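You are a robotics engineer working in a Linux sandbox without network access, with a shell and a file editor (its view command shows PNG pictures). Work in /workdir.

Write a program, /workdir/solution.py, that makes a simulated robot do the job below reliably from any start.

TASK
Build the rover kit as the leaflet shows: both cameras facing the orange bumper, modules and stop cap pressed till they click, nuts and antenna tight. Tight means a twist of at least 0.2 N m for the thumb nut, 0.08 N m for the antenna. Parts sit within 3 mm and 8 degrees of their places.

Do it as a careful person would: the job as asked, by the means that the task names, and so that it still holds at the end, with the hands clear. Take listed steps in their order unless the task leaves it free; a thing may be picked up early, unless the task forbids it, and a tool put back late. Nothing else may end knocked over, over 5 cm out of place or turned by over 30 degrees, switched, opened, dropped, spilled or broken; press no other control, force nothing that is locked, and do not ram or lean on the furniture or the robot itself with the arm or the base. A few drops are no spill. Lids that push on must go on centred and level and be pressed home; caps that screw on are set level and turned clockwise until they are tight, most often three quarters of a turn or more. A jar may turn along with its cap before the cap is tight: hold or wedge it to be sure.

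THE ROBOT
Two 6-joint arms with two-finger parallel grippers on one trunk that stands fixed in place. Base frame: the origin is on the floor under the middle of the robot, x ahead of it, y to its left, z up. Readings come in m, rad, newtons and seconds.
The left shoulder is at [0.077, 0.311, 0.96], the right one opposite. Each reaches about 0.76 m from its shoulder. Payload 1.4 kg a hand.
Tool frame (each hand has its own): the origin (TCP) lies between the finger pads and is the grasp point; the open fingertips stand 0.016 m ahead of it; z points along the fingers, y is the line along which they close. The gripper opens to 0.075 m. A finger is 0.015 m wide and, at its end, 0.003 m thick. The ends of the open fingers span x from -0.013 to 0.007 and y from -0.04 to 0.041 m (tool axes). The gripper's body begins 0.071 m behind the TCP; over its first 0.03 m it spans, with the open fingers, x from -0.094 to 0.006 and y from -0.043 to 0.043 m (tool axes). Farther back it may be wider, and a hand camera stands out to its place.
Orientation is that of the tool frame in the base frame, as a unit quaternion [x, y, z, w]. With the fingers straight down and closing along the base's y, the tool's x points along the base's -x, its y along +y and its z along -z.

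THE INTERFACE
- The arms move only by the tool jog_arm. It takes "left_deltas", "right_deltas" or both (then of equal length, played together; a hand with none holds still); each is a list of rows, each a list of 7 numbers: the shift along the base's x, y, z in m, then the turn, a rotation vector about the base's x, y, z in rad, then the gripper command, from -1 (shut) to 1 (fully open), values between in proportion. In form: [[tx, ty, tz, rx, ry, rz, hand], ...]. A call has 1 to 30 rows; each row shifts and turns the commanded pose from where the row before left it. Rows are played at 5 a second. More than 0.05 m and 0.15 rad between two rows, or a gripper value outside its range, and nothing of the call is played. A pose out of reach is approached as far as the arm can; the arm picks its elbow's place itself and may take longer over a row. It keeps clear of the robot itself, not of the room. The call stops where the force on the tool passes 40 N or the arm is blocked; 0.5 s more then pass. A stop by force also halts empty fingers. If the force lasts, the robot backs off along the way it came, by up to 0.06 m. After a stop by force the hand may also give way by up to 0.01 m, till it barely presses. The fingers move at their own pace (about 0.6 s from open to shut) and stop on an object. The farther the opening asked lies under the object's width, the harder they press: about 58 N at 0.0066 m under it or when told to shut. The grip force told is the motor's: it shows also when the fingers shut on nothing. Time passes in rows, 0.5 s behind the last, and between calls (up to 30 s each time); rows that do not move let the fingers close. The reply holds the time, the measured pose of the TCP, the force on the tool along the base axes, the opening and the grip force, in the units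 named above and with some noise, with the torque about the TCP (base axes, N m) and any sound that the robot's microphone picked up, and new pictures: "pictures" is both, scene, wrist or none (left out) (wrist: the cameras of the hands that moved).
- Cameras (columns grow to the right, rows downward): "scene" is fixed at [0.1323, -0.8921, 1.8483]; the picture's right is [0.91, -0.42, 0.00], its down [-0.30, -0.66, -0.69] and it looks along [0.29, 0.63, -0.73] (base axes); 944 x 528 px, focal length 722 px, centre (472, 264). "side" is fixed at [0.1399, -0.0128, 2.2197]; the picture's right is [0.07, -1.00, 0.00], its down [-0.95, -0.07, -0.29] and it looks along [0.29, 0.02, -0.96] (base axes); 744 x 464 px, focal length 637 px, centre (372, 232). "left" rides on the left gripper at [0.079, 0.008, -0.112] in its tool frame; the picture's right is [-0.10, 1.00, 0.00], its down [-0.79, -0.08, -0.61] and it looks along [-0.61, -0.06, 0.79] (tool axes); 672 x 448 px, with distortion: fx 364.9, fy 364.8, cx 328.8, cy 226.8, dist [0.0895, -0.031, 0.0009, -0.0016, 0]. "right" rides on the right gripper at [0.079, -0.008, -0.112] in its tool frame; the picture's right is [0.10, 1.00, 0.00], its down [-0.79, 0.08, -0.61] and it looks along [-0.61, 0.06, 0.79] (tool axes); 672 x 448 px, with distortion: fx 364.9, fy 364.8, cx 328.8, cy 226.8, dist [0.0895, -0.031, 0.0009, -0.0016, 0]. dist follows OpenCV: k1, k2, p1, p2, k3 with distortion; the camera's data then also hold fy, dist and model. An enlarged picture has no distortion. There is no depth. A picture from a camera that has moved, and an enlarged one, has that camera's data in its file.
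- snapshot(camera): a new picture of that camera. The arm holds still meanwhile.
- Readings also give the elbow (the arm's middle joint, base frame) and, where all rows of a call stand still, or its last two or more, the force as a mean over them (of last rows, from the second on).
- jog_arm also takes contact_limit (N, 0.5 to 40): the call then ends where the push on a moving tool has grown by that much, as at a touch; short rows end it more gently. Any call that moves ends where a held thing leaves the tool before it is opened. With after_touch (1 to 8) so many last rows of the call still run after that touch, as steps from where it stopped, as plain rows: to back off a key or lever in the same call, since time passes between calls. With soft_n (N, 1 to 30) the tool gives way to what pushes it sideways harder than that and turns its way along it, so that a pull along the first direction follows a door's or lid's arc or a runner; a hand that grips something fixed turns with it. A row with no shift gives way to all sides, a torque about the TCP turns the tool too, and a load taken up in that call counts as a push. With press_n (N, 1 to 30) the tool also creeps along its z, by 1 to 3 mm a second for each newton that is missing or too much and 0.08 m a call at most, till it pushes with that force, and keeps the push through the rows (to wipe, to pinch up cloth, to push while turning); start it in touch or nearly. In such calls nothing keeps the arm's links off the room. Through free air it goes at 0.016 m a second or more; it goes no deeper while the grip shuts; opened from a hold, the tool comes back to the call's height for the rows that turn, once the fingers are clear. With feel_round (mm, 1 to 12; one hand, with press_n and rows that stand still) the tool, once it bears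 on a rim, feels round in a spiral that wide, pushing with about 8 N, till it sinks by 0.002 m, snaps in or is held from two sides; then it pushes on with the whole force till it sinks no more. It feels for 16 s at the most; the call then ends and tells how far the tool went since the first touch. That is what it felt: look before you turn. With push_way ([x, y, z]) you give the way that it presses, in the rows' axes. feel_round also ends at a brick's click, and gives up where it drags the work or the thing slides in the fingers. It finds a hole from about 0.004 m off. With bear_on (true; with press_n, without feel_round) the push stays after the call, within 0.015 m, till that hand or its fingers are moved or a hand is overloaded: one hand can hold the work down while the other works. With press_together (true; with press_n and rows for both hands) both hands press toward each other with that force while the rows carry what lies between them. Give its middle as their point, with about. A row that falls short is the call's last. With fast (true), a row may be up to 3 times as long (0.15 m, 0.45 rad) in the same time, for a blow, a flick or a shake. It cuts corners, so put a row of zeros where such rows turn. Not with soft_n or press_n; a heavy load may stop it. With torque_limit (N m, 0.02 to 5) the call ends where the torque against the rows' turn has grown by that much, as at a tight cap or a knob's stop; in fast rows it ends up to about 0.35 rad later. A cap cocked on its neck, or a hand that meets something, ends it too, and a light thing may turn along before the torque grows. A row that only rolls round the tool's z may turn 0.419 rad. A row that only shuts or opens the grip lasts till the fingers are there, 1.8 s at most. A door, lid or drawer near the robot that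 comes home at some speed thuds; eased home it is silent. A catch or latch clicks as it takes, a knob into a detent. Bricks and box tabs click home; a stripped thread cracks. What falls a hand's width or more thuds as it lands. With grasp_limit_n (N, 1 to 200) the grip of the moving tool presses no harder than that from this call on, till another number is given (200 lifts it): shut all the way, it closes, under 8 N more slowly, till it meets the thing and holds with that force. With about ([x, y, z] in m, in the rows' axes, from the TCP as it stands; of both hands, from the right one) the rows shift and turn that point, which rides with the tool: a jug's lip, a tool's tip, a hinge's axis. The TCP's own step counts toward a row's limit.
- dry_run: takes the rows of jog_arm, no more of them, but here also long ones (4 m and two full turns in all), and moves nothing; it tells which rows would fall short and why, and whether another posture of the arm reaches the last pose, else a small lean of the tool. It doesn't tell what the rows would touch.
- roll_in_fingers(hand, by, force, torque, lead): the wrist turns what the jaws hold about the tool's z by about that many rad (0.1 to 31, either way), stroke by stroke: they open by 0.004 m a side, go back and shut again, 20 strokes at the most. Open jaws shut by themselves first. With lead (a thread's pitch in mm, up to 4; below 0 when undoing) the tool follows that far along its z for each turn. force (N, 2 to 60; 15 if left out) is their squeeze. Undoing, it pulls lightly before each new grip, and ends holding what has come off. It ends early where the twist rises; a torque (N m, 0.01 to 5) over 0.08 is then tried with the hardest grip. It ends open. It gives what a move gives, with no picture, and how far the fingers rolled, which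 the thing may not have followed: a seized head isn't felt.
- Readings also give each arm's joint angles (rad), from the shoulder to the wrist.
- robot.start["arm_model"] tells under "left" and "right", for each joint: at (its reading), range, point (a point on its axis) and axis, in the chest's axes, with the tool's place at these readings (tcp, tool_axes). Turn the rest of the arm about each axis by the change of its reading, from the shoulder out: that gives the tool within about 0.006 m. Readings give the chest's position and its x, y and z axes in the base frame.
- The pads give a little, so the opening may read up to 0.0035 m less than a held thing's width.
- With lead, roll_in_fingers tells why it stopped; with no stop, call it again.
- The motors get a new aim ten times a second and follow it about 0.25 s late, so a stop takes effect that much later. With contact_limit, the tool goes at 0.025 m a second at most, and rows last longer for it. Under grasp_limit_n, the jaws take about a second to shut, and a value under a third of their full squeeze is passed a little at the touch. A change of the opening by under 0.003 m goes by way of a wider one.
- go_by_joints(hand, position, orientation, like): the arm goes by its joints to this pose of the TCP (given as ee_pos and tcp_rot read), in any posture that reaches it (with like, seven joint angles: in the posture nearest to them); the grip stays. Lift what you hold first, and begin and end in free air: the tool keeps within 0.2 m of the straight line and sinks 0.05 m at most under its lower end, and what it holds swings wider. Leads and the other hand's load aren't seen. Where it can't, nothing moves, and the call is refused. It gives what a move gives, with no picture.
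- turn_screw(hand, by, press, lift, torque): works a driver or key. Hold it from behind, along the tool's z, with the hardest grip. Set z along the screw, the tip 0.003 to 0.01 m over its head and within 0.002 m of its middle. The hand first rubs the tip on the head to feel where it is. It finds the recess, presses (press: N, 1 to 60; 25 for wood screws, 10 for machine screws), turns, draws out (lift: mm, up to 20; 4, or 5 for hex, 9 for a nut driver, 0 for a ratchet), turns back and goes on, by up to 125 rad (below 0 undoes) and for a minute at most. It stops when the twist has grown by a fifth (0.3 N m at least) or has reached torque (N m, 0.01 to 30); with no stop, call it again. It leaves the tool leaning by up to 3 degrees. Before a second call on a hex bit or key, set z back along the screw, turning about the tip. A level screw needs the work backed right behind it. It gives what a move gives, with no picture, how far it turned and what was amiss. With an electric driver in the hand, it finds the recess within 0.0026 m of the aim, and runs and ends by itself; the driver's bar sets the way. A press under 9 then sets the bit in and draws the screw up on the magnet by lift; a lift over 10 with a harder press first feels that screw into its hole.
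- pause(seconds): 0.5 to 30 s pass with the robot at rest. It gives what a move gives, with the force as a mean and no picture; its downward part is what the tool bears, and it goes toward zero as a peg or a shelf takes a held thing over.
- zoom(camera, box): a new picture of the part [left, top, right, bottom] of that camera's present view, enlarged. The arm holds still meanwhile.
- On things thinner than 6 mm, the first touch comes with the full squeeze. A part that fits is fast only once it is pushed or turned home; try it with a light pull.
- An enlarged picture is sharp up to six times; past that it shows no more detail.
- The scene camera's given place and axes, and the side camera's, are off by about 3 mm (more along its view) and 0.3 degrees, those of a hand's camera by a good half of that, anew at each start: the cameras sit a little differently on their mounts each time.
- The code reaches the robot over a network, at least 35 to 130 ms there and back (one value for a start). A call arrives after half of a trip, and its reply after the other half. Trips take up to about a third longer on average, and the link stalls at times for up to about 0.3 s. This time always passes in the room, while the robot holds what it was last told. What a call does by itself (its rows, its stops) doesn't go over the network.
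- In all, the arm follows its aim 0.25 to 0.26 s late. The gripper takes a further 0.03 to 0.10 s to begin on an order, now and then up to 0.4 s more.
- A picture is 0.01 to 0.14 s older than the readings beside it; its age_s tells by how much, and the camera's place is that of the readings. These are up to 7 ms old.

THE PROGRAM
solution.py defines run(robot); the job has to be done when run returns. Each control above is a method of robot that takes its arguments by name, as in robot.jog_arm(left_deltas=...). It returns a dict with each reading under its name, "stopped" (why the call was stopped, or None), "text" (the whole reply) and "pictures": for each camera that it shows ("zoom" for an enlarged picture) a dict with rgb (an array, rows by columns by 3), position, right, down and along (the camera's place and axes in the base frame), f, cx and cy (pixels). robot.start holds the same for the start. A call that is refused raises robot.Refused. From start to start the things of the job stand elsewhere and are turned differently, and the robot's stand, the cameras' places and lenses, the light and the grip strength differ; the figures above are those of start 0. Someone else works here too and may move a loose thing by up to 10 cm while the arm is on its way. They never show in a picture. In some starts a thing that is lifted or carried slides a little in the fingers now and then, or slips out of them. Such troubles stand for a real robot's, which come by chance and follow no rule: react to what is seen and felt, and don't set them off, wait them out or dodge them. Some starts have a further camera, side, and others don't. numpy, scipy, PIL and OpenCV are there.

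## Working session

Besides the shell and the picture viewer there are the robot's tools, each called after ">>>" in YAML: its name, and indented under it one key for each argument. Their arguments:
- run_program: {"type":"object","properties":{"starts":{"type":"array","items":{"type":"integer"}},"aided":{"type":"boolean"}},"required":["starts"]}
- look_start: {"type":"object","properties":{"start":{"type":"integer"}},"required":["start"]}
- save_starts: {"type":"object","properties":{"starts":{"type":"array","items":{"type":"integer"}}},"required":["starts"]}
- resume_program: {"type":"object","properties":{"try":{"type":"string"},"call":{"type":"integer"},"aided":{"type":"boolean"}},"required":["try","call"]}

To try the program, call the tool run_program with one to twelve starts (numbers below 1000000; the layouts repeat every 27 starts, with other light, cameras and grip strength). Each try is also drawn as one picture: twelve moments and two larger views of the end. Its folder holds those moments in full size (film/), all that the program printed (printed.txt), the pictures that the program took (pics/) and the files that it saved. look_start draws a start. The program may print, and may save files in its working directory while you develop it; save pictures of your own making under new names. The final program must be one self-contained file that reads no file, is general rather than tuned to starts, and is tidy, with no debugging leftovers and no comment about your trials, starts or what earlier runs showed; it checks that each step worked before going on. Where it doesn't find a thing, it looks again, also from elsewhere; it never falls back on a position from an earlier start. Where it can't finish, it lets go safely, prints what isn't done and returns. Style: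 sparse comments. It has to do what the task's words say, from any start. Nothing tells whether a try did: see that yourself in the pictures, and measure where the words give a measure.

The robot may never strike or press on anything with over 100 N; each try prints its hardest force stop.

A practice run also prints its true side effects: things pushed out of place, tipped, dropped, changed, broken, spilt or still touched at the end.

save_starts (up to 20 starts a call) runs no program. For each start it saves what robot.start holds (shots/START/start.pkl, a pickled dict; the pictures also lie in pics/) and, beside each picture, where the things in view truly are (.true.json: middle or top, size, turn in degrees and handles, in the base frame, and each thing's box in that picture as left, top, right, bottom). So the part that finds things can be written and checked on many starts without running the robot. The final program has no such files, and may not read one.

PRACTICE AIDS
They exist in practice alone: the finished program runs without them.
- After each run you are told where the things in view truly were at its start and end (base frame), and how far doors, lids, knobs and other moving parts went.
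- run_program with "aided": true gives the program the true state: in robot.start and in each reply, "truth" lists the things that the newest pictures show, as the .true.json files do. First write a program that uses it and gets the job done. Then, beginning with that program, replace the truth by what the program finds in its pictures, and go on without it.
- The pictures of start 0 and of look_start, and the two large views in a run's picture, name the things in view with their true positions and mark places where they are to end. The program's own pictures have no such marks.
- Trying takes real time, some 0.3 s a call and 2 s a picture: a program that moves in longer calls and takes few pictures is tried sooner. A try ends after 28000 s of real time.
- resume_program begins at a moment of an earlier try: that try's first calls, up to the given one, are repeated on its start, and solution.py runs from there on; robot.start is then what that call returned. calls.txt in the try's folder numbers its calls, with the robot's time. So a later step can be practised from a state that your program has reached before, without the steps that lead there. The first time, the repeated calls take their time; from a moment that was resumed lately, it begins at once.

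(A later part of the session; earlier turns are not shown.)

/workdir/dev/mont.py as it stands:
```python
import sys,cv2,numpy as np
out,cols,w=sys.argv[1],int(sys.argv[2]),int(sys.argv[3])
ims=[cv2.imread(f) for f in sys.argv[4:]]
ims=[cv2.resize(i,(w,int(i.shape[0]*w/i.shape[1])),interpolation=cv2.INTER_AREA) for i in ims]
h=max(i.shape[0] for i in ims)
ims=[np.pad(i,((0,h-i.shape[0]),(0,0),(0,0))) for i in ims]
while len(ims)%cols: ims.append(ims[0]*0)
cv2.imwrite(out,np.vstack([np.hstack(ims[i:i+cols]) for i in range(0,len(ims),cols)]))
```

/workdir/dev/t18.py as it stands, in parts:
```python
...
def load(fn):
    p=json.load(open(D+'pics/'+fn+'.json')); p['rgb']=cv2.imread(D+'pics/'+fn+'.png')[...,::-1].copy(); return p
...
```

View /tmp/m.jpg

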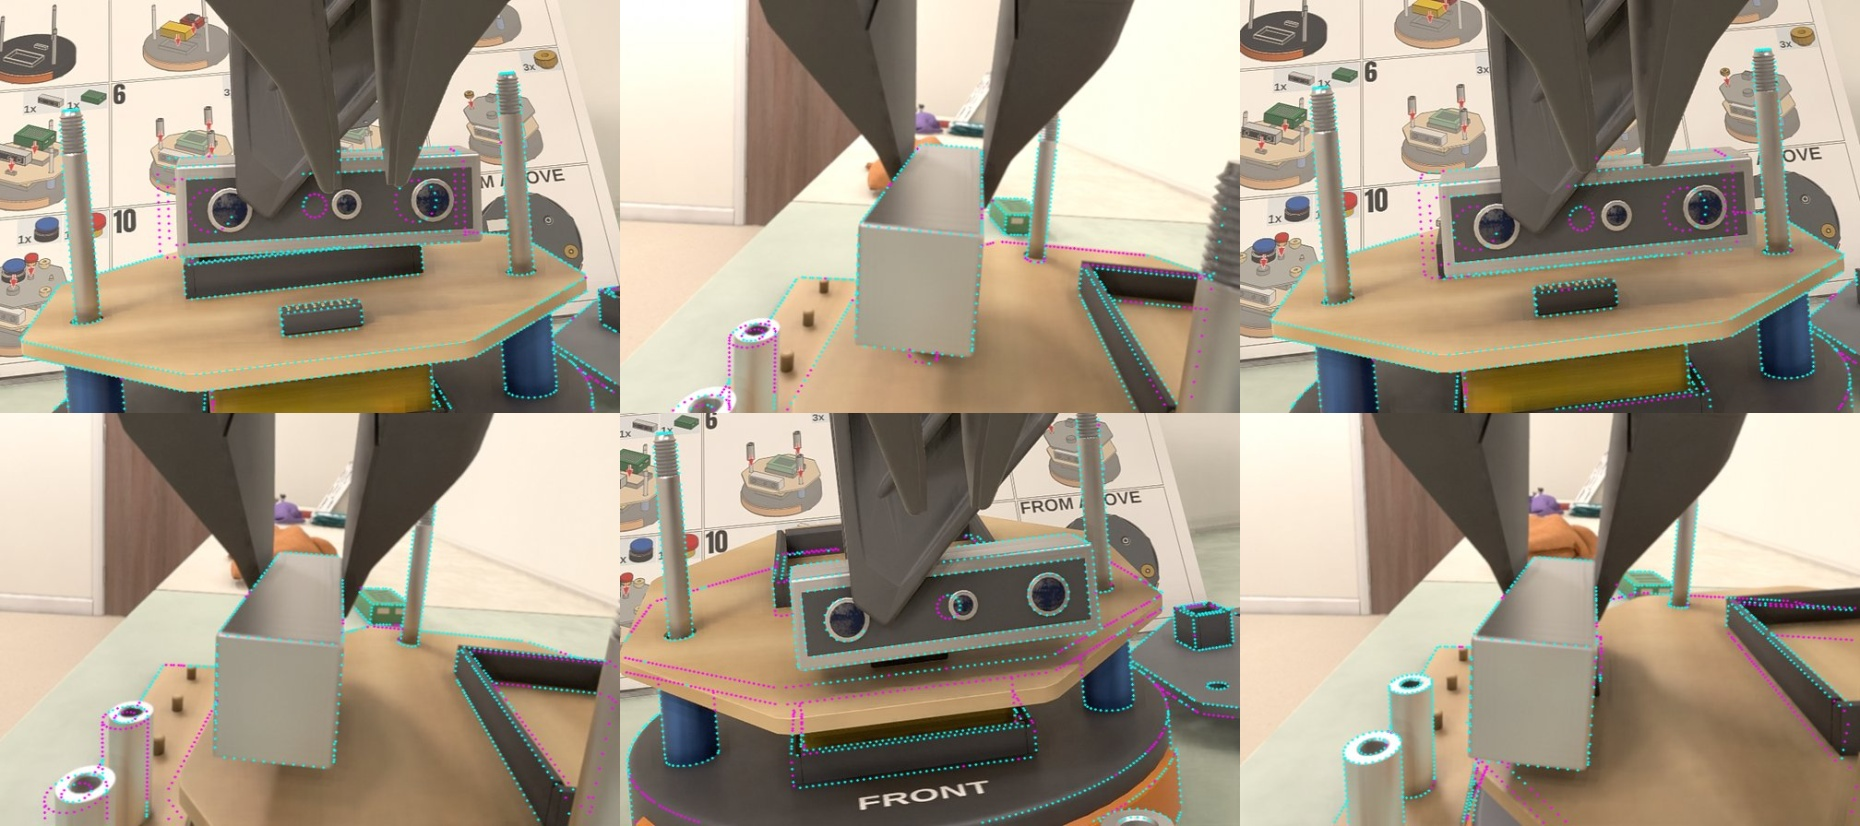

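```bash
cd /workdir/runs; cat > /tmp/l.py <<'E'
import pickle,numpy as np,sys
np.set_printoptions(precision=0,suppress=True,linewidth=200)
for s in (9,10,11,30,14,4,8,15,13,6,16,7):
    L=pickle.load(open(f'023_start{s}/log.pkl','rb'))
    print('==',s)
    x=[e for e in L if e['held']=='stereo camera']
    print(' | '.join('%s %d:%d'%(e['side'][0],np.degrees(e['q0'][2]),np.degrees(e['q'][2])) for e in x), np.degrees(x[-1]['q']))
E
python3 /tmp/l.py; for s in 10 30 14 4 8; do echo "== $s"; sed -n '/checkpoint 8 stereo/,/checkpoint 9/p' 023_start$s/printed.txt | grep -v confirm | sed -n '/track.*off/,$p' | head -48 | cut -c1-190; done
```

```text
== 9
r 0:0 | r -56:-65 | r -62:-64 | r -62:-66 | r -63:-62 | r -62:-64 | r -64:-64 | r -64:-65 | r -65:-66 | r -66:-60 [ 30.  69. -61.  51.  33. -43.]
== 10
r 16:15 | r 41:41 | r 41:41 | l -48:-47 | l -58:-66 | l -65:-67 | l -67:-72 | l -72:-57 | l -57:-63 | l -63:-58 | l -58:-57 | l -57:-56 [-15.  72. -56.  65. -68.  76.]
== 11
r -19:-20 | r -22:-21 | r -21:-23 | r -17:-18 | r -34:-33 | r -33:-33 | r -33:-32 | r -32:-32 | r -32:-31 [ 30.  55. -32.  32.  32. -41.]
== 30
r 8:7 | r -48:-47 | r -46:-46 | r -46:-45 | r -45:-45 [ 29.  63. -45.  42.  33. -42.]
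== 14
l -35:-36 | l -49:-48 | l -48:-48 | r 4:3 | r -54:-56 | r -55:-57 | r -57:-54 | r -54:-53 | r -53:-52 [ 29.  66. -53.  43.  34. -39.]
== 4
r 7:6 | r -55:-54 | r -54:-57 | r -56:-56 | r -56:-55 | r -55:-51 | r -51:-52 [ 31.  66. -52.  43.  33. -39.]
== 8
r -20:-21 | r -61:-64 | r -61:-64 | r -64:-64 | r -64:-60 | r -60:-58 [ 29.  69. -58.  47.  33. -37.]
== 15
r 0:-2 | r -45:-42 | r -43:-42 | r -42:-42 | r -42:-42 | r -42:-41 | r -41:-40 [ 32.  60. -41.  37.  31. -38.]
== 13
r 4:3 | r -60:-57 | r -59:-61 | r -61:-60 | r -62:-61 | r -61:-61 | r -61:-56 | r -56:-55 | r -55:-56 [ 29.  69. -57.  51.  34. -46.]
== 6
r 8:7 | r -41:-39 | r -38:-39 | r -39:-37 | r -37:-37 | r -37:-37 [ 29.  59. -37.  38.  33. -40.]
== 16
r 15:14 | r -38:-38 | r -38:-37 | r -37:-38 | r -38:-37 | r -37:-36 | r -36:-36 [ 30.  58. -37.  37.  32. -39.]
== 7
r 18:17 | r -34:-34 | r -33:-34 | r -34:-34 | r -34:-33 | r -33:-33 | r -33:-32 [ 30.  56. -33.  34.  32. -46.]
== 10
241/406   track v[240, 241] x1 all 0.74 stere 0.77/228 | moved -1.1 -0.3 -0.2 -0.2 -0.1 0.3 | off 0.0 -2.6 24.1 -0.1 -0.5 -0.4
242/409     r move n 4 err -1.4 -0.3 -1.3 -0.3 0.4 -0.1 w 23.2
243/410     r move n 3 err -0.3 0.5 -0.1 -0.1 0.1 0.2 push [ 0.  0. -1.] F [-0.5, 0.3, 1.7] M [-0.07, -0.07, -0.03] w 23.2
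244/411     r move n 2 err 0.1 -0.3 0.1 -0.1 -0.0 -0.1 push [ 0.   0.  -0.4] F [0.1, -0.4, 2.0] M [-0.04, 0.03, 0.01] w 23.2
245/412     r grip w 36.3 0.1
246/414     r move n 4 err 2.7 0.8 2.4 0.2 -0.6 0.0 w 36.3
246/414 PLAN stereo camera 0.49 left tilt 66 head -26 1.6s
250/425   track v[250] x1 all 0.78 stere 0.79/56 | moved -0.1 -0.0 0.0 -0.0 -0.0 -0.4 | off -0.4 0.4 0.0 -0.0 -0.0 -0.2
251/427     l move n 3 err -0.4 -0.9 2.4 -0.3 -0.1 0.2 w 38.0
252/428     l move n 1 err -0.5 -0.9 0.8 -0.4 -0.0 -0.2 w 38.0
253/429     l move n 3 err 1.2 0.1 2.1 -0.3 -0.3 0.4 w 38.0
254/430     l move n 1 err -0.2 0.7 -1.4 0.5 0.2 -0.0 w 38.0
255/431     l grip w 23.2 54.4
256/432     l move n 4 err -0.6 0.3 -3.8 0.6 0.2 -0.2 w 23.2
261/447   track v[260, 261] x1 all 0.75 base 0.74/288 stere 0.80/257 | moved -3.0 1.5 -1.1 -0.1 -0.3 0.7 | off -1.6 1.2 26.3 -0.1 -0.2 1.2
262/452     l move n 3 err 0.8 0.6 0.1 -0.1 -0.6 0.1 w 23.2
265/453   track v[264, 265] x2 all 0.65 base 0.64/339 long  0.29/26 anten 0.40/31 mast 0.36/27 stere 0.73/253 | moved -1.8 1.9 -0.4 -0.3 0.3 0.4 | off -0.8 2.6 12.8 -0.3 -0.3 0.5
266/458     l move n 1 err -5.6 2.3 -7.1 0.4 1.1 0.1 w 23.2
269/459   track v[268, 269] x2 all 0.62 base 0.62/387 rack 0.30/15 long  0.37/26 long  0.28/39 anten 0.19/50 mast 0.38/47 batte 0.49/23 stere 0.77/247 | moved -2.4 0.0 0.3 -0.0 0.8 -0.2 | of
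270/465     l move n 3 err 5.8 -1.4 12.7 -0.5 -2.7 0.0 w 23.2
273/466   track v[272, 273] x3 all 0.77 base 0.78/316 stere 0.80/254 | moved 1.1 -2.8 -2.3 0.1 0.9 -0.6 | off 8.1 -4.4 23.3 -0.4 -1.8 -0.5
274/473     l move n 3 err -1.2 0.3 2.9 -0.2 -0.6 -0.3 w 23.2
275/474     l move n 2 err 0.0 -0.2 -1.8 0.1 0.4 -0.2 w 23.2
276/478     l move n 14 err -1.3 1.6 -4.8 0.9 0.6 0.2 push [ 0.   0.  -1.4] F [-3.7, 0.1, 1.2] M [0.0, -0.02, 0.01] w 23.2
277/479     l move n 3 err -0.8 -0.1 1.0 -0.1 -0.2 -0.3 push [ 0  0 -2] F [-4.7, 1.0, 0.6] M [-0.02, -0.02, -0.02] w 23.2
278/480     l move n 3 err -0.7 0.0 0.6 0.1 0.4 0.3 push [ 0.   0.  -3.5] F [-1.9, -0.2, 3.9] M [0.14, -0.02, -0.01] w 23.2
279/481     l move n 2 err 0.4 -0.4 0.7 -0.1 0.2 0.0 push [ 0.   0.  -0.4] F [1.1, 1.5, 2.3] M [0.12, -0.02, -0.01] w 23.2
280/482     l grip w 48.4 0.3
281/484     l move n 4 err -2.4 0.5 5.3 -0.0 -0.3 0.0 w 48.4
284/485   track v[283, 284] x4 all 0.39 base 0.53/349 plywo 0.33/472 short 0.38/16 short 0.16/21 anten 0.49/20 mast 0.31/22 batte 0.06/16 stere 0.36/283 | moved 0.0 0.0 0.0 0.0 0.0 0.0 | off
285/494     l move n 4 err -0.8 -0.4 1.1 0.2 0.1 0.1 w 48.4
the stereo camera is not where it was
285/494 > RECOVER
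288/508 > REVIEW
293/509   track v[293] x4 all 0.47 base 0.65/220 plywo 0.31/443 long  0.21/65 stere 0.13/228 | moved 0.0 0.0 0.0 0.0 0.0 0.0 | off -1.0 0.1 0.6 0.1 0.4 0.3
294/509   track v[294] x4 all 0.47 base 0.65/225 plywo 0.31/451 top d 0.18/13 long  0.23/64 stere 0.13/228 | moved 0.0 0.0 0.0 0.0 0.0 0.0 | off -0.0 -0.0 2.0 0.0 0.0 0.0
295/509   track v[295] x4 all 0.62 stere 0.10/132 | moved 0.0 0.0 0.0 0.0 0.0 0.0
295/509   spot stereo camera None False
298/533   track v[298] x4 all 0.45 base 0.67/133 plywo 0.36/462 long  0.32/27 stere 0.34/144 | moved 0.0 0.0 0.0 0.0 0.0 0.0 | off -1.0 0.1 0.6 0.1 0.4 0.3
301/541   track v[301] x4 all 0.38 base 0.68/157 plywo 0.35/479 long  0.29/23 stere 0.07/228 | moved 0.0 0.0 0.0 0.0 0.0 0.0 | off -0.0 -0.0 2.0 0.0 0.0 0.0
304/551   track v[304] x4 all 0.45 stere 0.01/132 | moved 0.0 0.0 0.0 0.0 0.0 0.0
304/551   spot stereo camera left False
304/551 > FIND
321/574 PLAN stereo camera 0.56 right tilt 52 head 96 1.1s
325/589   track v[325] x4 all 0.55 long  0.47/31 stere 0.36/77 | moved 0.0 0.0 0.0 0.0 0.0 0.0
the stereo camera is not where it was
325/589 > RECOVER
327/602 > REVIEW
== 30
259/378   track v[258, 259] x1 all 0.78 base 0.79/313 stere 0.80/260 | moved -1.7 -0.5 -0.8 -0.0 -0.4 0.3 | off -2.2 -1.1 25.3 -0.1 -0.2 0.2
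260/382     r move n 3 err -0.5 0.0 1.5 0.1 -0.3 0.3 w 23.5
263/383   track v[262, 263] x1 all 0.77 base 0.75/392 stere 0.79/264 | moved -0.1 0.1 0.3 -0.1 -0.2 -0.1 | off -0.5 0.1 14.8 0.1 -0.5 0.2
264/388     r move n 17 err -0.3 -1.1 -5.9 -0.4 0.3 -0.0 push [ 0.   0.  -1.4] F [-2.9, -1.0, 0.3] M [0.04, -0.03, 0.0] w 23.5
265/389     r move n 3 err 0.2 -0.4 0.2 -0.0 0.1 -0.2 push [ 0  0 -2] F [7.2, 3.9, 1.6] M [-0.07, 0.02, -0.05] w 23.5
266/390     r move n 3 err -0.2 -1.2 -2.8 -0.2 0.1 -0.1 push [ 0.   0.  -3.5] F [1.5, 0.1, 2.0] M [0.04, -0.08, -0.01] w 23.5
267/391     r move n 2 err 0.4 0.8 2.1 0.3 -0.3 0.1 push [ 0.   0.  -0.4] F [-1.4, -0.5, 1.2] M [-0.01, -0.03, 0.04] w 23.5
268/392     r grip w 32.5 0.0
269/394     r move n 4 err -0.4 0.2 -2.0 -0.1 0.3 -0.0 w 32.5
272/395   track v[271, 272] x1 all 0.75 base 0.73/408 stere 0.77/324 | moved 0.0 1.0 3.9 0.1 -0.4 0.1 | off -0.0 -0.2 1.2 -0.1 -0.3 0.1
272/395 > TAP
273/401     route left 0.018 None 9.3s
273/401     route left 0.01 3 10.5s
276/437     l move n 3 err -1.7 -0.3 -0.6 0.2 0.0 -0.2 w 7.0
277/438     l move n 4 err 0.0 -0.5 -2.2 0.1 0.5 0.3 push [ 0.  0. -6.] F [4.9, -2.1, 5.4] M [0.31, 0.38, 0.12] w 7.0
278/440     r move n 3 err 0.1 0.2 -0.0 -0.1 0.0 -0.3 w 8.3
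279/441     r move n 4 err -2.5 -2.1 -2.9 -0.7 0.5 0.1 push [ 0.  0. -2.] F [-9.2, -5.8, -0.8] M [0.08, -0.07, 0.0] w 8.3
280/442    >> jog_arm ['heard: snap'] 
280/442     r move n 3 err -2.7 -1.6 -5.0 -0.8 1.0 -0.1 push [ 0  0 -4] F [0.2, 0.4, 4.0] M [-0.03, -0.01, 0.03] w 8.3
281/443     r move n 2 err 0.4 0.5 0.6 0.4 -0.3 -0.1 push [0 0 0] F [-1.5, -0.4, 0.8] M [0.01, -0.03, -0.03] w 8.3
282/445     r move n 4 err -1.5 -1.0 -4.6 -0.3 0.4 -0.0 w 8.3
283/446     l move n 2 err 1.1 -1.0 1.1 -0.1 0.0 -0.3 push [0 0 0] F [-10.7, 2.4, 0.7] M [-0.02, -0.04, -0.01] w 6.6
284/447     l move n 4 err -0.5 -0.1 -3.0 0.2 0.6 0.0 w 6.6
286/448   track v[286] x1 all 0.76 base 0.73/147 stere 0.71/228 | moved 0.6 0.0 -1.3 0.4 -0.2 0.2 | off 0.3 -0.1 -0.1 0.2 -0.5 0.3
286/448 ==== checkpoint 9 turn of the base
== 14
255/430   track v[254, 255] x1 all 0.75 stere 0.76/252 | moved -0.1 -0.3 0.1 0.0 -0.4 -0.0 | off -0.8 -0.5 23.7 -0.0 -0.4 -0.2
256/433     l move n 4 err 0.4 -1.6 5.7 -0.6 -0.5 -0.2 w 23.4
257/434     l move n 3 err -0.9 1.1 -1.1 0.1 0.4 0.2 push [ 0.  0. -1.] F [-0.8, 0.2, 0.6] M [0.0, 0.02, -0.03] w 23.4
258/436     l move n 2 err 0.3 0.0 0.2 -0.2 0.1 0.0 push [ 0.   0.  -0.4] F [0.2, -1.8, 1.3] M [0.09, -0.02, -0.02] w 23.4
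259/437     l grip w 48.2 0.2
260/438     l move n 4 err -0.6 1.3 -2.4 0.2 0.2 0.1 w 48.2
260/438 PLAN stereo camera 0.47 right tilt 44 head 98 0.9s
264/453   track v[264] x1 all 0.68 base 0.55/178 stere 0.72/165 | moved 0.5 1.2 0.0 -0.0 0.0 -0.0 | off -0.5 2.4 0.0 -0.0 0.0 0.2
265/456     r move n 2 err 0.9 0.3 -0.8 -0.1 0.1 -0.1 w 37.6
266/457     r move n 3 err -0.8 -0.6 0.0 -0.0 -0.0 -0.1 w 37.6
267/458     r grip w 23.7 52.3
268/459     r move n 4 err 1.6 -0.9 1.0 -0.0 -0.2 0.1 w 23.7
273/472   track v[272, 273] x1 all 0.77 base 0.77/264 stere 0.79/266 | moved -2.3 -2.4 -0.8 -0.2 -0.6 0.1 | off -2.2 -0.2 26.5 -0.2 -1.0 0.5
274/476     r move n 3 err 0.9 3.3 1.4 0.2 -0.4 0.0 w 23.7
277/477   track v[276, 277] x1 all 0.76 base 0.75/340 stere 0.77/273 | moved -1.3 -1.0 -1.9 -0.3 0.0 -0.0 | off -0.2 2.4 12.6 -0.0 -0.4 -0.0
278/479     r move n 1 err 0.3 0.8 -1.0 -0.1 -0.1 0.3 w 23.7
281/480   track v[280, 281] x1 all 0.77 base 0.75/371 stere 0.78/271 | moved -0.7 -0.2 1.0 -0.0 -0.1 -0.1 | off -0.3 0.6 13.0 -0.1 -0.2 0.2
282/486     r move n 16 err -0.8 0.0 -5.7 -0.4 0.3 -0.0 push [ 0.   0.  -1.4] F [-9.5, -5.6, -0.9] M [0.11, -0.11, 0.06] w 23.7
283/487     r move n 3 err -0.4 -0.5 -0.1 0.0 0.2 0.2 push [ 0  0 -2] F [-9.2, -4.9, -2.1] M [0.04, -0.1, -0.04] w 23.7
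284/488     r move n 3 err -0.1 -0.8 -2.9 -0.1 0.2 -0.1 push [ 0.   0.  -3.5] F [2.9, 1.8, 2.4] M [0.02, -0.05, 0.01] w 23.7
285/490     r move n 2 err 0.2 1.3 4.0 0.1 -0.4 -0.0 push [ 0.   0.  -0.4] F [8.1, 3.5, 0.3] M [-0.01, 0.0, 0.06] w 23.7
286/491     r grip w 41.3 0.0
287/492     r move n 4 err 0.0 0.5 -0.4 -0.1 0.3 0.0 w 41.3
290/493   track v[289, 290] x1 all 0.75 base 0.75/388 stere 0.75/316 | moved 0.6 0.2 4.1 -0.1 -0.5 -0.1 | off 0.2 -0.6 1.3 -0.2 -0.3 -0.2
290/493 > TAP
292/504     route left 0.018 None 6.1s
292/504     route left 0.01 3 8.0s
295/533     l move n 3 err -0.7 -1.0 0.1 0.0 0.1 -0.2 w 8.5
296/534     l move n 4 err -0.5 0.6 -2.1 0.1 -0.5 0.1 push [ 0.  0. -6.] F [6.2, -2.3, 8.2] M [0.35, 0.51, -0.07] w 8.5
297/536     r move n 3 err -0.6 -0.5 2.0 -0.0 0.1 -0.1 w 9.1
298/537    >> jog_arm ['heard: snap'] 
298/537     r move n 4 err -1.1 -0.2 -3.3 -0.3 0.1 0.1 push [ 0.  0. -2.] F [-1.0, -0.6, 3.0] M [0.0, 0.02, -0.06] w 9.1
299/538     r move n 2 err 1.3 0.7 0.8 0.2 -0.5 0.1 push [0 0 0] F [-1.3, -1.2, -0.3] M [0.03, -0.01, 0.0] w 9.1
300/540     r move n 4 err 0.9 0.3 0.7 -0.1 -0.1 -0.0 w 9.1
301/541     l move n 2 err 1.4 -0.8 2.8 -0.5 -0.8 0.1 push [0 0 0] F [1.0, -0.1, 1.0] M [0.04, 0.01, -0.02] w 8.5
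302/542     l move n 4 err -0.4 -0.1 0.1 -0.1 -0.0 0.1 w 8.5
304/544   track v[304] x1 all 0.78 base 0.75/149 stere 0.77/209 | moved 0.0 0.6 -1.3 0.4 -0.3 0.4 | off 0.2 -0.1 -0.1 0.2 -0.6 0.3
304/544 ==== checkpoint 9 turn of the base
== 4
260/416   track v[259, 260] x1 all 0.75 base 0.72/284 stere 0.69/273 | moved 0.6 -0.8 -0.4 0.0 -0.2 -1.0 | off 1.3 -1.2 27.1 0.1 -0.5 -1.5
261/420     r move n 3 err -0.4 -0.9 -4.8 -0.5 0.1 0.2 w 23.2
264/421   track v[263, 264] x2 all 0.75 base 0.72/394 batte 0.44/16 stere 0.77/285 | moved -0.6 -1.4 0.8 -0.2 -0.2 0.3 | off -1.0 -2.7 9.3 -0.7 -0.1 0.6
265/425     r move n 1 err 3.3 1.7 3.2 0.3 -0.7 0.0 w 23.2
268/426   track v[267, 268] x1 all 0.75 base 0.72/353 batte 0.50/16 stere 0.75/282 | moved -2.5 -1.2 -4.5 -0.4 0.5 0.1 | off 1.1 0.6 11.5 -0.1 -0.2 0.1
269/428     r move n 1 err -0.1 0.4 0.6 -0.1 -0.1 0.1 w 23.2
272/429   track v[271, 272] x1 all 0.75 base 0.71/378 batte 0.48/16 stere 0.76/275 | moved -0.0 0.3 -0.0 -0.0 -0.1 0.0 | off -0.1 0.6 13.7 -0.1 -0.2 0.1
273/434     r move n 16 err -0.5 -1.3 -5.9 -0.7 0.5 -0.0 push [ 0.   0.  -1.4] F [-6.1, -1.8, -1.8] M [0.08, -0.04, -0.01] w 23.2
274/436     r move n 3 err -0.4 -0.9 0.6 -0.2 -0.2 -0.1 push [ 0  0 -2] F [7.8, 3.9, 0.5] M [-0.06, 0.07, -0.01] w 23.2
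275/437     r move n 3 err -0.5 -0.9 -3.8 -0.4 0.3 -0.2 push [ 0.   0.  -3.5] F [1.8, 2.0, 3.0] M [-0.03, -0.04, -0.01] w 23.2
276/438    >> jog_arm ['heard: snap'] 
276/438     r move n 2 err 0.4 0.7 2.2 0.2 -0.1 -0.0 push [ 0.   0.  -0.4] F [-2.0, -2.1, 1.8] M [0.09, -0.1, -0.06] w 23.2
277/439     r grip w 48.4 0.0
278/440     r move n 4 err 0.0 -0.2 -1.0 -0.1 0.3 0.0 w 48.4
281/442   track v[280, 281] x1 all 0.75 base 0.71/385 batte 0.47/16 stere 0.78/302 | moved 1.5 0.9 3.7 0.2 -1.0 0.0 | off 0.5 -0.2 0.2 -0.2 -0.6 -0.1
281/442 ==== checkpoint 9 turn of the base
== 8
257/408   track v[256, 257] x1 all 0.77 base 0.78/331 stere 0.78/270 | moved -1.5 -3.2 -1.8 -0.1 -0.3 -0.0 | off -1.3 -4.0 20.6 -0.1 -0.5 0.0
258/411     r move n 2 err -1.0 -0.8 -0.2 -0.1 0.1 -0.0 w 23.1
261/412   track v[260, 261] x1 all 0.76 base 0.76/380 stere 0.79/275 | moved -1.0 -0.1 0.9 0.1 -0.2 -0.1 | off -2.1 -0.9 13.8 -0.0 -0.0 -0.1
262/414     r move n 1 err -0.6 -0.0 1.2 -0.0 -0.0 -0.0 w 23.1
263/418     r move n 15 err 0.5 -1.0 -5.9 -0.5 0.2 0.1 push [ 0.   0.  -1.4] F [-6.9, -3.0, -0.6] M [0.04, -0.07, -0.02] w 23.1
264/419     r move n 3 err 0.3 -0.6 0.1 -0.1 -0.1 0.0 push [ 0  0 -2] F [6.6, 3.3, 0.3] M [-0.06, 0.02, 0.01] w 23.1
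265/420    >> jog_arm ['heard: snap'] 
265/420     r move n 3 err 0.6 -1.1 -1.7 -0.1 -0.4 -0.1 push [ 0.   0.  -3.5] F [1.5, 0.1, 3.5] M [-0.24, -0.08, 0.02] w 23.1
266/421     r move n 2 err -0.2 0.2 0.9 0.2 -0.2 0.1 push [ 0.   0.  -0.4] F [-0.4, -0.1, -0.4] M [-0.13, 0.01, 0.04] w 23.1
267/422     r grip w 41.3 0.0
268/424     r move n 4 err 0.6 -1.4 -3.3 -0.4 0.1 0.2 w 41.3
271/425   track v[270, 271] x1 all 0.74 base 0.73/387 stere 0.74/315 | moved -0.7 0.1 1.8 0.1 -0.1 -0.0 | off 0.1 -0.7 0.2 -0.0 -0.5 -0.1
271/425 ==== checkpoint 9 turn of the base
```

```bash
cd /workdir/runs; sed -n '/checkpoint 15 nut/,/checkpoint 16/p' 023_start4/printed.txt | head -30 | cut -c1-220; grep PART 023_start4/printed.txt; echo; sed -n '/checkpoint 15 nut/,/checkpoint 16/p' 023_start14/printed.txt | grep -v "move n" | tail -62 | cut -c1-200
```

```text
461/771 ==== checkpoint 15 nut
461/771 PLAN nut 0.10 0.9s
461/771 > RELAY
464/780   track v[464] x1 all 0.82 nut 0.77/66 | moved 0.4 -0.1 -0.0 0.0 0.0 0.0
465/782     r move n 2 err 0.5 -0.2 0.2 -0.1 0.1 0.0 w 39.9
466/783     r move n 3 err -0.3 -0.6 -0.3 0.2 0.2 0.1 w 39.9
467/784     r grip w 0.0 41.1
468/785     r grip w 40.0 0.0
469/786     r move n 4 err 1.0 -1.0 2.1 -0.0 -0.2 0.1 w 40.0
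the nut was missed by the fingers
469/786 > RECOVER
471/795 > REVIEW
476/796   confirm nut scene True at 561 -436 740 yaw -90 | v476:0.83/58
477/796   track v[477] x1 all 0.81 nut 0.84/58 | moved 0.1 -0.1 -0.1 0.7 -0.2 -0.0
477/796   spot nut None True
477/796 PLAN nut 0.10 0.6s
477/796 > RELAY
the nut is out of reach
477/796 PLAN nut 0.10 0.7s
477/796 > RELAY
the nut is out of reach
477/796 PLAN nut 0.10 0.6s
477/796 > RELAY
the nut is out of reach
477/796 PLAN nut 0.10 0.6s
477/796 > RELAY
the nut is out of reach
477/796 PLAN nut 0.10 0.9s
477/796 > RELAY
the nut is out of reach
37/52 PART base 636.2 41.5 740.2 -91.2
37/52 PART plywood deck 632.0 266.8 756.0 -89.6
37/52 PART top deck 672.0 -200.4 756.0 -85.0
37/52 PART rack 468.1 43.7 739.9 -87.6
37/52 PART short spacer 461.6 203.6 747.8 -87.6
37/52 PART short spacer 463.5 158.7 747.8 -87.6
37/52 PART short spacer 465.2 113.8 747.8 -87.6
37/52 PART long spacer 467.1 69.0 747.8 -87.6
37/52 PART long spacer 469.0 24.1 747.8 -87.6
37/52 PART long spacer 470.9 -20.5 747.9 -87.6
37/52 PART antenna 472.6 -65.1 747.9 -87.6
37/52 PART mast 474.9 -117.8 747.9 -87.1
37/52 PART computer 705.2 432.3 740.0 -102.7
37/52 PART battery 472.1 291.3 740.0 -102.5
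37/52 PART driver 462.8 419.9 740.0 -85.8
37/52 PART stereo camera 440.4 -258.3 740.1 -78.9
37/52 PART lidar 746.2 -361.7 740.0 -90.0
37/52 PART stop cap 495.5 -253.2 740.0 -90.0
37/52 PART nut 513.1 -350.0 740.0 -90.0
37/52 PART nut 444.4 -353.7 740.0 -90.0
37/52 PART nut 584.2 -349.0 740.0 -90.0
37/52 PART bars 632.0 266.8 740.0 -89.6
37/52 PART bars 672.0 -200.4 740.0 -85.0

601/1147   track v[601] x1 all 0.82 nut 0.84/47 | moved -0.0 0.1 -0.3 0.0 0.0 0.0 | off -0.1 -0.1 2.0 0.0 0.1 -0.1
607/1163   track v[607] x1 all 0.83 nut 0.84/47 | moved 0.1 0.0 -0.5 -0.0 0.0 0.1 | off -0.1 -0.1 1.5 0.0 0.1 -0.1
613/1178   track v[613] x4 all 0.80  | moved 0.0 0.0 0.0 0.0 0.0 0.0 | off -0.1 -0.1 1.5 0.0 0.1 -0.1
614/1178   track v[614] x4 all 0.80  | moved 0.0 0.0 0.0 0.0 0.0 0.0 | off -0.1 -0.1 1.5 0.0 0.1 -0.1
the nut is not where it was
615/1184 > RECOVER
617/1195 > REVIEW
622/1196   track v[622] x1 all 0.81 base 0.76/40 nut 0.83/61 | moved 0.7 1.1 -0.2 -0.4 0.7 -0.2 | off -0.2 0.1 1.2 -0.4 0.8 -0.1
622/1196   spot nut None True
622/1196 > SCREW
622/1196 ARC left 8 7..-49 tilt 56
622/1196 ARC right 0
625/1209   track v[625] x1 all 0.80 nut 0.79/64 | moved -0.1 -0.4 -0.1 0.0 0.0 -0.0 | off -0.1 0.0 1.2 -0.1 0.2 -0.1
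629/1214   track v[629] x4 all 0.80  | moved 0.0 0.0 0.0 0.0 0.0 0.0 | off -0.1 0.0 1.2 -0.1 0.2 -0.1
630/1214   track v[630] x4 all 0.81  | moved 0.0 0.0 0.0 0.0 0.0 0.0 | off -0.1 0.0 1.2 -0.1 0.2 -0.1
the nut is not where it was
631/1219 > RECOVER
632/1225 > REVIEW
637/1226   track v[637] x1 all 0.81 base 0.77/40 nut 0.81/61 | moved 0.0 0.5 -0.1 -0.2 0.5 -0.0 | off -0.2 0.2 1.1 -0.3 0.7 -0.1
637/1226   spot nut None True
637/1226 > SCREW
637/1226 ARC left 8 7..-49 tilt 56
637/1226 ARC right 0
640/1239   track v[640] x1 all 0.80 nut 0.80/65 | moved -0.1 -0.3 -0.1 0.0 -0.0 -0.0 | off -0.1 -0.0 1.2 -0.1 0.1 -0.1
644/1244   track v[644] x4 all 0.81  | moved 0.0 0.0 0.0 0.0 0.0 0.0 | off -0.1 -0.0 1.2 -0.1 0.1 -0.1
645/1244   track v[645] x4 all 0.81  | moved 0.0 0.0 0.0 0.0 0.0 0.0 | off -0.1 -0.0 1.2 -0.1 0.1 -0.1
the nut is not where it was
646/1249 > RECOVER
647/1255 > REVIEW
652/1256   track v[652] x1 all 0.81 base 0.77/40 nut 0.81/61 | moved 0.0 0.4 -0.1 -0.4 0.6 -0.0 | off -0.2 0.2 1.1 -0.4 0.7 -0.1
652/1256   spot nut None True
652/1256 > SCREW
652/1256 ARC left 8 7..-49 tilt 56
652/1256 ARC right 0
655/1269   track v[655] x1 all 0.79 nut 0.78/63 | moved -0.2 -0.2 -0.1 0.0 0.0 0.0 | off -0.1 0.0 1.2 -0.1 0.2 -0.1
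659/1274   track v[659] x4 all 0.81  | moved 0.0 0.0 0.0 0.0 0.0 0.0 | off -0.1 0.0 1.2 -0.1 0.2 -0.1
660/1274   track v[660] x4 all 0.81  | moved 0.0 0.0 0.0 0.0 0.0 0.0 | off -0.1 0.0 1.2 -0.1 0.2 -0.1
the nut is not where it was
661/1279 > RECOVER
662/1286 > REVIEW
667/1287   track v[667] x1 all 0.81 base 0.77/40 nut 0.83/61 | moved 0.1 0.3 -0.2 -0.8 0.6 -0.0 | off -0.1 0.2 1.0 -0.9 0.8 -0.1
667/1287   spot nut None True
667/1287 > SCREW
667/1287 ARC left 8 7..-49 tilt 56
667/1287 ARC right 0
670/1299   track v[670] x1 all 0.80 nut 0.78/64 | moved -0.1 -0.2 -0.1 0.1 0.0 0.0 | off -0.1 0.0 1.2 -0.2 0.2 -0.1
674/1304   track v[674] x4 all 0.80  | moved 0.0 0.0 0.0 0.0 0.0 0.0 | off -0.1 0.0 1.2 -0.2 0.2 -0.1
675/1304   track v[675] x4 all 0.81  | moved 0.0 0.0 0.0 0.0 0.0 0.0 | off -0.1 0.0 1.2 -0.2 0.2 -0.1
the nut is not where it was
676/1310 > RECOVER
677/1316 > REVIEW
682/1318   track v[682] x1 all 0.81 base 0.77/40 nut 0.83/61 | moved 0.1 0.3 -0.2 -0.5 0.6 -0.0 | off -0.2 0.2 1.1 -0.7 0.7 -0.1
682/1318   spot nut None True
682/1318 > SCREW
682/1318 ARC left 8 7..-49 tilt 56
682/1318 ARC right 0
685/1330   track v[685] x1 all 0.80 nut 0.80/63 | moved -0.1 -0.2 -0.1 0.1 -0.0 0.0 | off -0.1 -0.0 1.2 -0.1 0.1 -0.1
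689/1336   track v[689] x4 all 0.81  | moved 0.0 0.0 0.0 0.0 0.0 0.0 | off -0.1 -0.0 1.2 -0.1 0.1 -0.1
690/1336   track v[690] x4 all 0.80  | moved 0.0 0.0 0.0 0.0 0.0 0.0 | off -0.1 -0.0 1.2 -0.1 0.1 -0.1
the nut is not where it was
691/1341 FAILED (going on) the nut could not be fitted
691/1341 ==== checkpoint 16 nut
```

```bash
cd /workdir/runs; sed -n 200,310p ../src/c_vision.py; sed -n '/^607\/1163/,/^615/p' 023_start14/printed.txt | cut -c1-200;  python3 ../dev/mont.py /tmp/m.jpg 3 600 023_start14/v0607.jpg 023_start14/v0613.jpg 023_start14/v0625.jpg 023_start14/v0629.jpg 023_start14/v0622.jpg 023_start4/v0476.jpg
```

```text
        for e in edges:
            e.measure(span)
        maps = [belief.relative(e.body, e.view.frame) for e in edges]
        for slack in np.geomspace(span / 2.5, 0.4, 5):
            H, g = np.zeros_like(P), np.zeros(len(P))
            for e, A in zip(edges, maps):
                h, b = e.evidence(slack)
                H += A.T @ h @ A
                g += A.T @ b
            s = np.flatnonzero(np.diag(H))
            K = P[:, s] @ np.linalg.inv(np.eye(len(s)) + H[np.ix_(s, s)] @ P[np.ix_(s, s)])
            step = K @ (g + H @ x)[s] - x
            belief.nudge(step)
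            x = x + step
    P = P - K @ H[s] @ P
    belief.P = (P + P.T) / 2
    return edges


def support(edges, body=None):
    """The share of outline points that lie on an edge of the picture, and their number."""
    values = [e.support()[e.border] for e in edges if body is None or e.body is body]
    values = np.concatenate(values) if values else np.zeros(0)
    return (values.mean() if len(values) else 0.0), len(values)


class Camera:
    def __init__(self, name, pic, frame):
        self.name, self.frame, self.f = name, frame, pic['f']
        self.centre, self.size = np.array([pic['cx'], pic['cy']]), np.array(pic['rgb'].shape[1::-1])
        self.dist, self.gain = pic.get('dist', (0, 0)), None

    def box(self, point, size):
        """The part of the picture that shows a ball of this size round a point."""
        c = apply(inv(self.frame.T), point)
        xy = c[:2] / max(c[2], 0.02)
        r = min(xy @ xy, 1.5)
        half = self.size / 2 / np.clip(self.size[1] * max(c[2], 0.02) / (self.f * size), 1, 6)
        uv = np.clip(self.centre + self.f * xy * (1 + self.dist[0] * r + self.dist[1] * r * r), half, self.size - half)
        return [int(round(x)) for x in (*(uv - half), *(uv + half))]


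# ---------------------------------------------------------------- finding things on the bench

ROUND = ('short spacer', 'long spacer', 'nut', 'lidar', 'stop cap', 'antenna')
CELL = 2.5 * MM
PLAN = np.stack(np.meshgrid(np.arange(0.33, 0.88, CELL), np.arange(-0.56, 0.58, CELL), indexing='ij'), -1)

# colour, its tolerance in hue and brightness, the height, length and width (mm; no width: round) of its face, its foot
LOOKS = {
    'base': (BLACK, 0.10, 0.36, 45, 190, None, 0),
    'plywood deck': (WOOD, 0.12, 0.3, 21, 185, None, 16),
    'top deck': (SLATE, 0.07, 0.18, 21, 185, None, 16),
    'rack': (WOOD, 0.14, 0.35, 8, 380, 48, 0),
    'battery': (YELLOW, 0.25, 0.35, 26, 70, 38, 0),
    'computer': (LEAF, 0.16, 0.45, 26, 76, 50, 0),
    'driver': (RED, 0.3, 0.45, 16, 50, 34, 0),
    'stereo camera': (SILVER, 0.045, 0.9, 26, 88, 24, 0),
    'lidar': (BLUE, 0.22, 0.45, 42, 48, None, 0),
    'stop cap': (RED, 0.3, 0.45, 20, 31, None, 0),
    'nut': (BRASS, 0.25, 0.45, 16, 26, None, 0),
    'short spacer': (BLUE, 0.25, 0.5, 28, 20, None, 0),
    'long spacer': (SILVER, 0.06, 0.5, 42, 20, None, 0),
    'antenna': (BLACK, 0.12, 0.35, 25, 18, None, 0),
    'mast': (WHITE, 0.06, 0.25, 100, 40, 22, 0),
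}


def likeness(tone, name):
    colour, hue, light = LOOKS[name][:3]
    d = tone - tone_of(np.array(colour))
    level = d.mean(-1)
    return np.exp(-0.5 * (((d - level[..., None]) ** 2).sum(-1) / hue ** 2 + (level / light) ** 2))


def candidates(views, name, known, count=8):
    """Poses on the bench where colour and outline suit the thing and no known part shows, best first."""
    height, long, wide, foot = LOOKS[name][3:]
    X = np.dstack([PLAN, np.full(PLAN.shape[:2], BENCH + height * MM)])
    like = np.zeros(PLAN.shape[:2], np.float32)
    for view in views:
        uv, z = view.project(X)
        seen = view.inside(uv) & (z > 0.05)
        like[seen] = likeness(tone_of(sample(view.image, uv)), name)[seen]
        seen &= like > 0.03
        like[seen] *= cast(known, view.frame.T[:3, 3], view.rays(uv[seen]), -MM)[2] < 0
    n = int((long / 2 + 30) * MM / CELL)
    a, b = np.mgrid[-n:n + 1, -n:n + 1] * CELL / MM
    yaws = np.radians(np.arange(-180, 0, 3 if name == 'rack' else 10) if wide else [-90])
    yaws = yaws[np.abs(yaws + np.pi / 2) < 0.5] if name == 'rack' else yaws
    scores = []
    for yaw in yaws:
        u, v = a * np.cos(yaw) + b * np.sin(yaw), b * np.cos(yaw) - a * np.sin(yaw)
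        out = np.maximum(np.abs(u) - long / 2, np.abs(v) - wide / 2) if wide else np.hypot(u, v) - long / 2
        inner, ring = out < 0, (out > 2) & (out < 22)
        scores.append(cv2.filter2D(like.astype(np.float32), -1, (inner / inner.sum() - ring / ring.sum()).astype(np.float32)))
    best, at = np.max(scores, 0) * np.where((PLAN[..., 0] < 0.81) & (PLAN[..., 1] > -0.43), 1, 0.3), np.argmax(scores, 0)
    found = []
    for _ in range(count):
        i, j = np.unravel_index(np.argmax(best), best.shape)
        if best[i, j] < 0.06:
            break
        found.append(flat(*PLAN[i, j], BENCH + foot * MM, yaws[at[i, j]]))
        best[np.linalg.norm(PLAN - PLAN[i, j], axis=2) < min(0.75 * long, 60) * MM] = 0
    return found


607/1163   track v[607] x1 all 0.83 nut 0.84/47 | moved 0.1 0.0 -0.5 -0.0 0.0 0.1 | off -0.1 -0.1 1.5 0.0 0.1 -0.1
613/1178   track v[613] x4 all 0.80  | moved 0.0 0.0 0.0 0.0 0.0 0.0 | off -0.1 -0.1 1.5 0.0 0.1 -0.1
614/1178   track v[614] x4 all 0.80  | moved 0.0 0.0 0.0 0.0 0.0 0.0 | off -0.1 -0.1 1.5 0.0 0.1 -0.1
615/1184     l move n 4 err 0.2 -0.4 -1.2 -0.1 0.0 0.0 w 39.7
```

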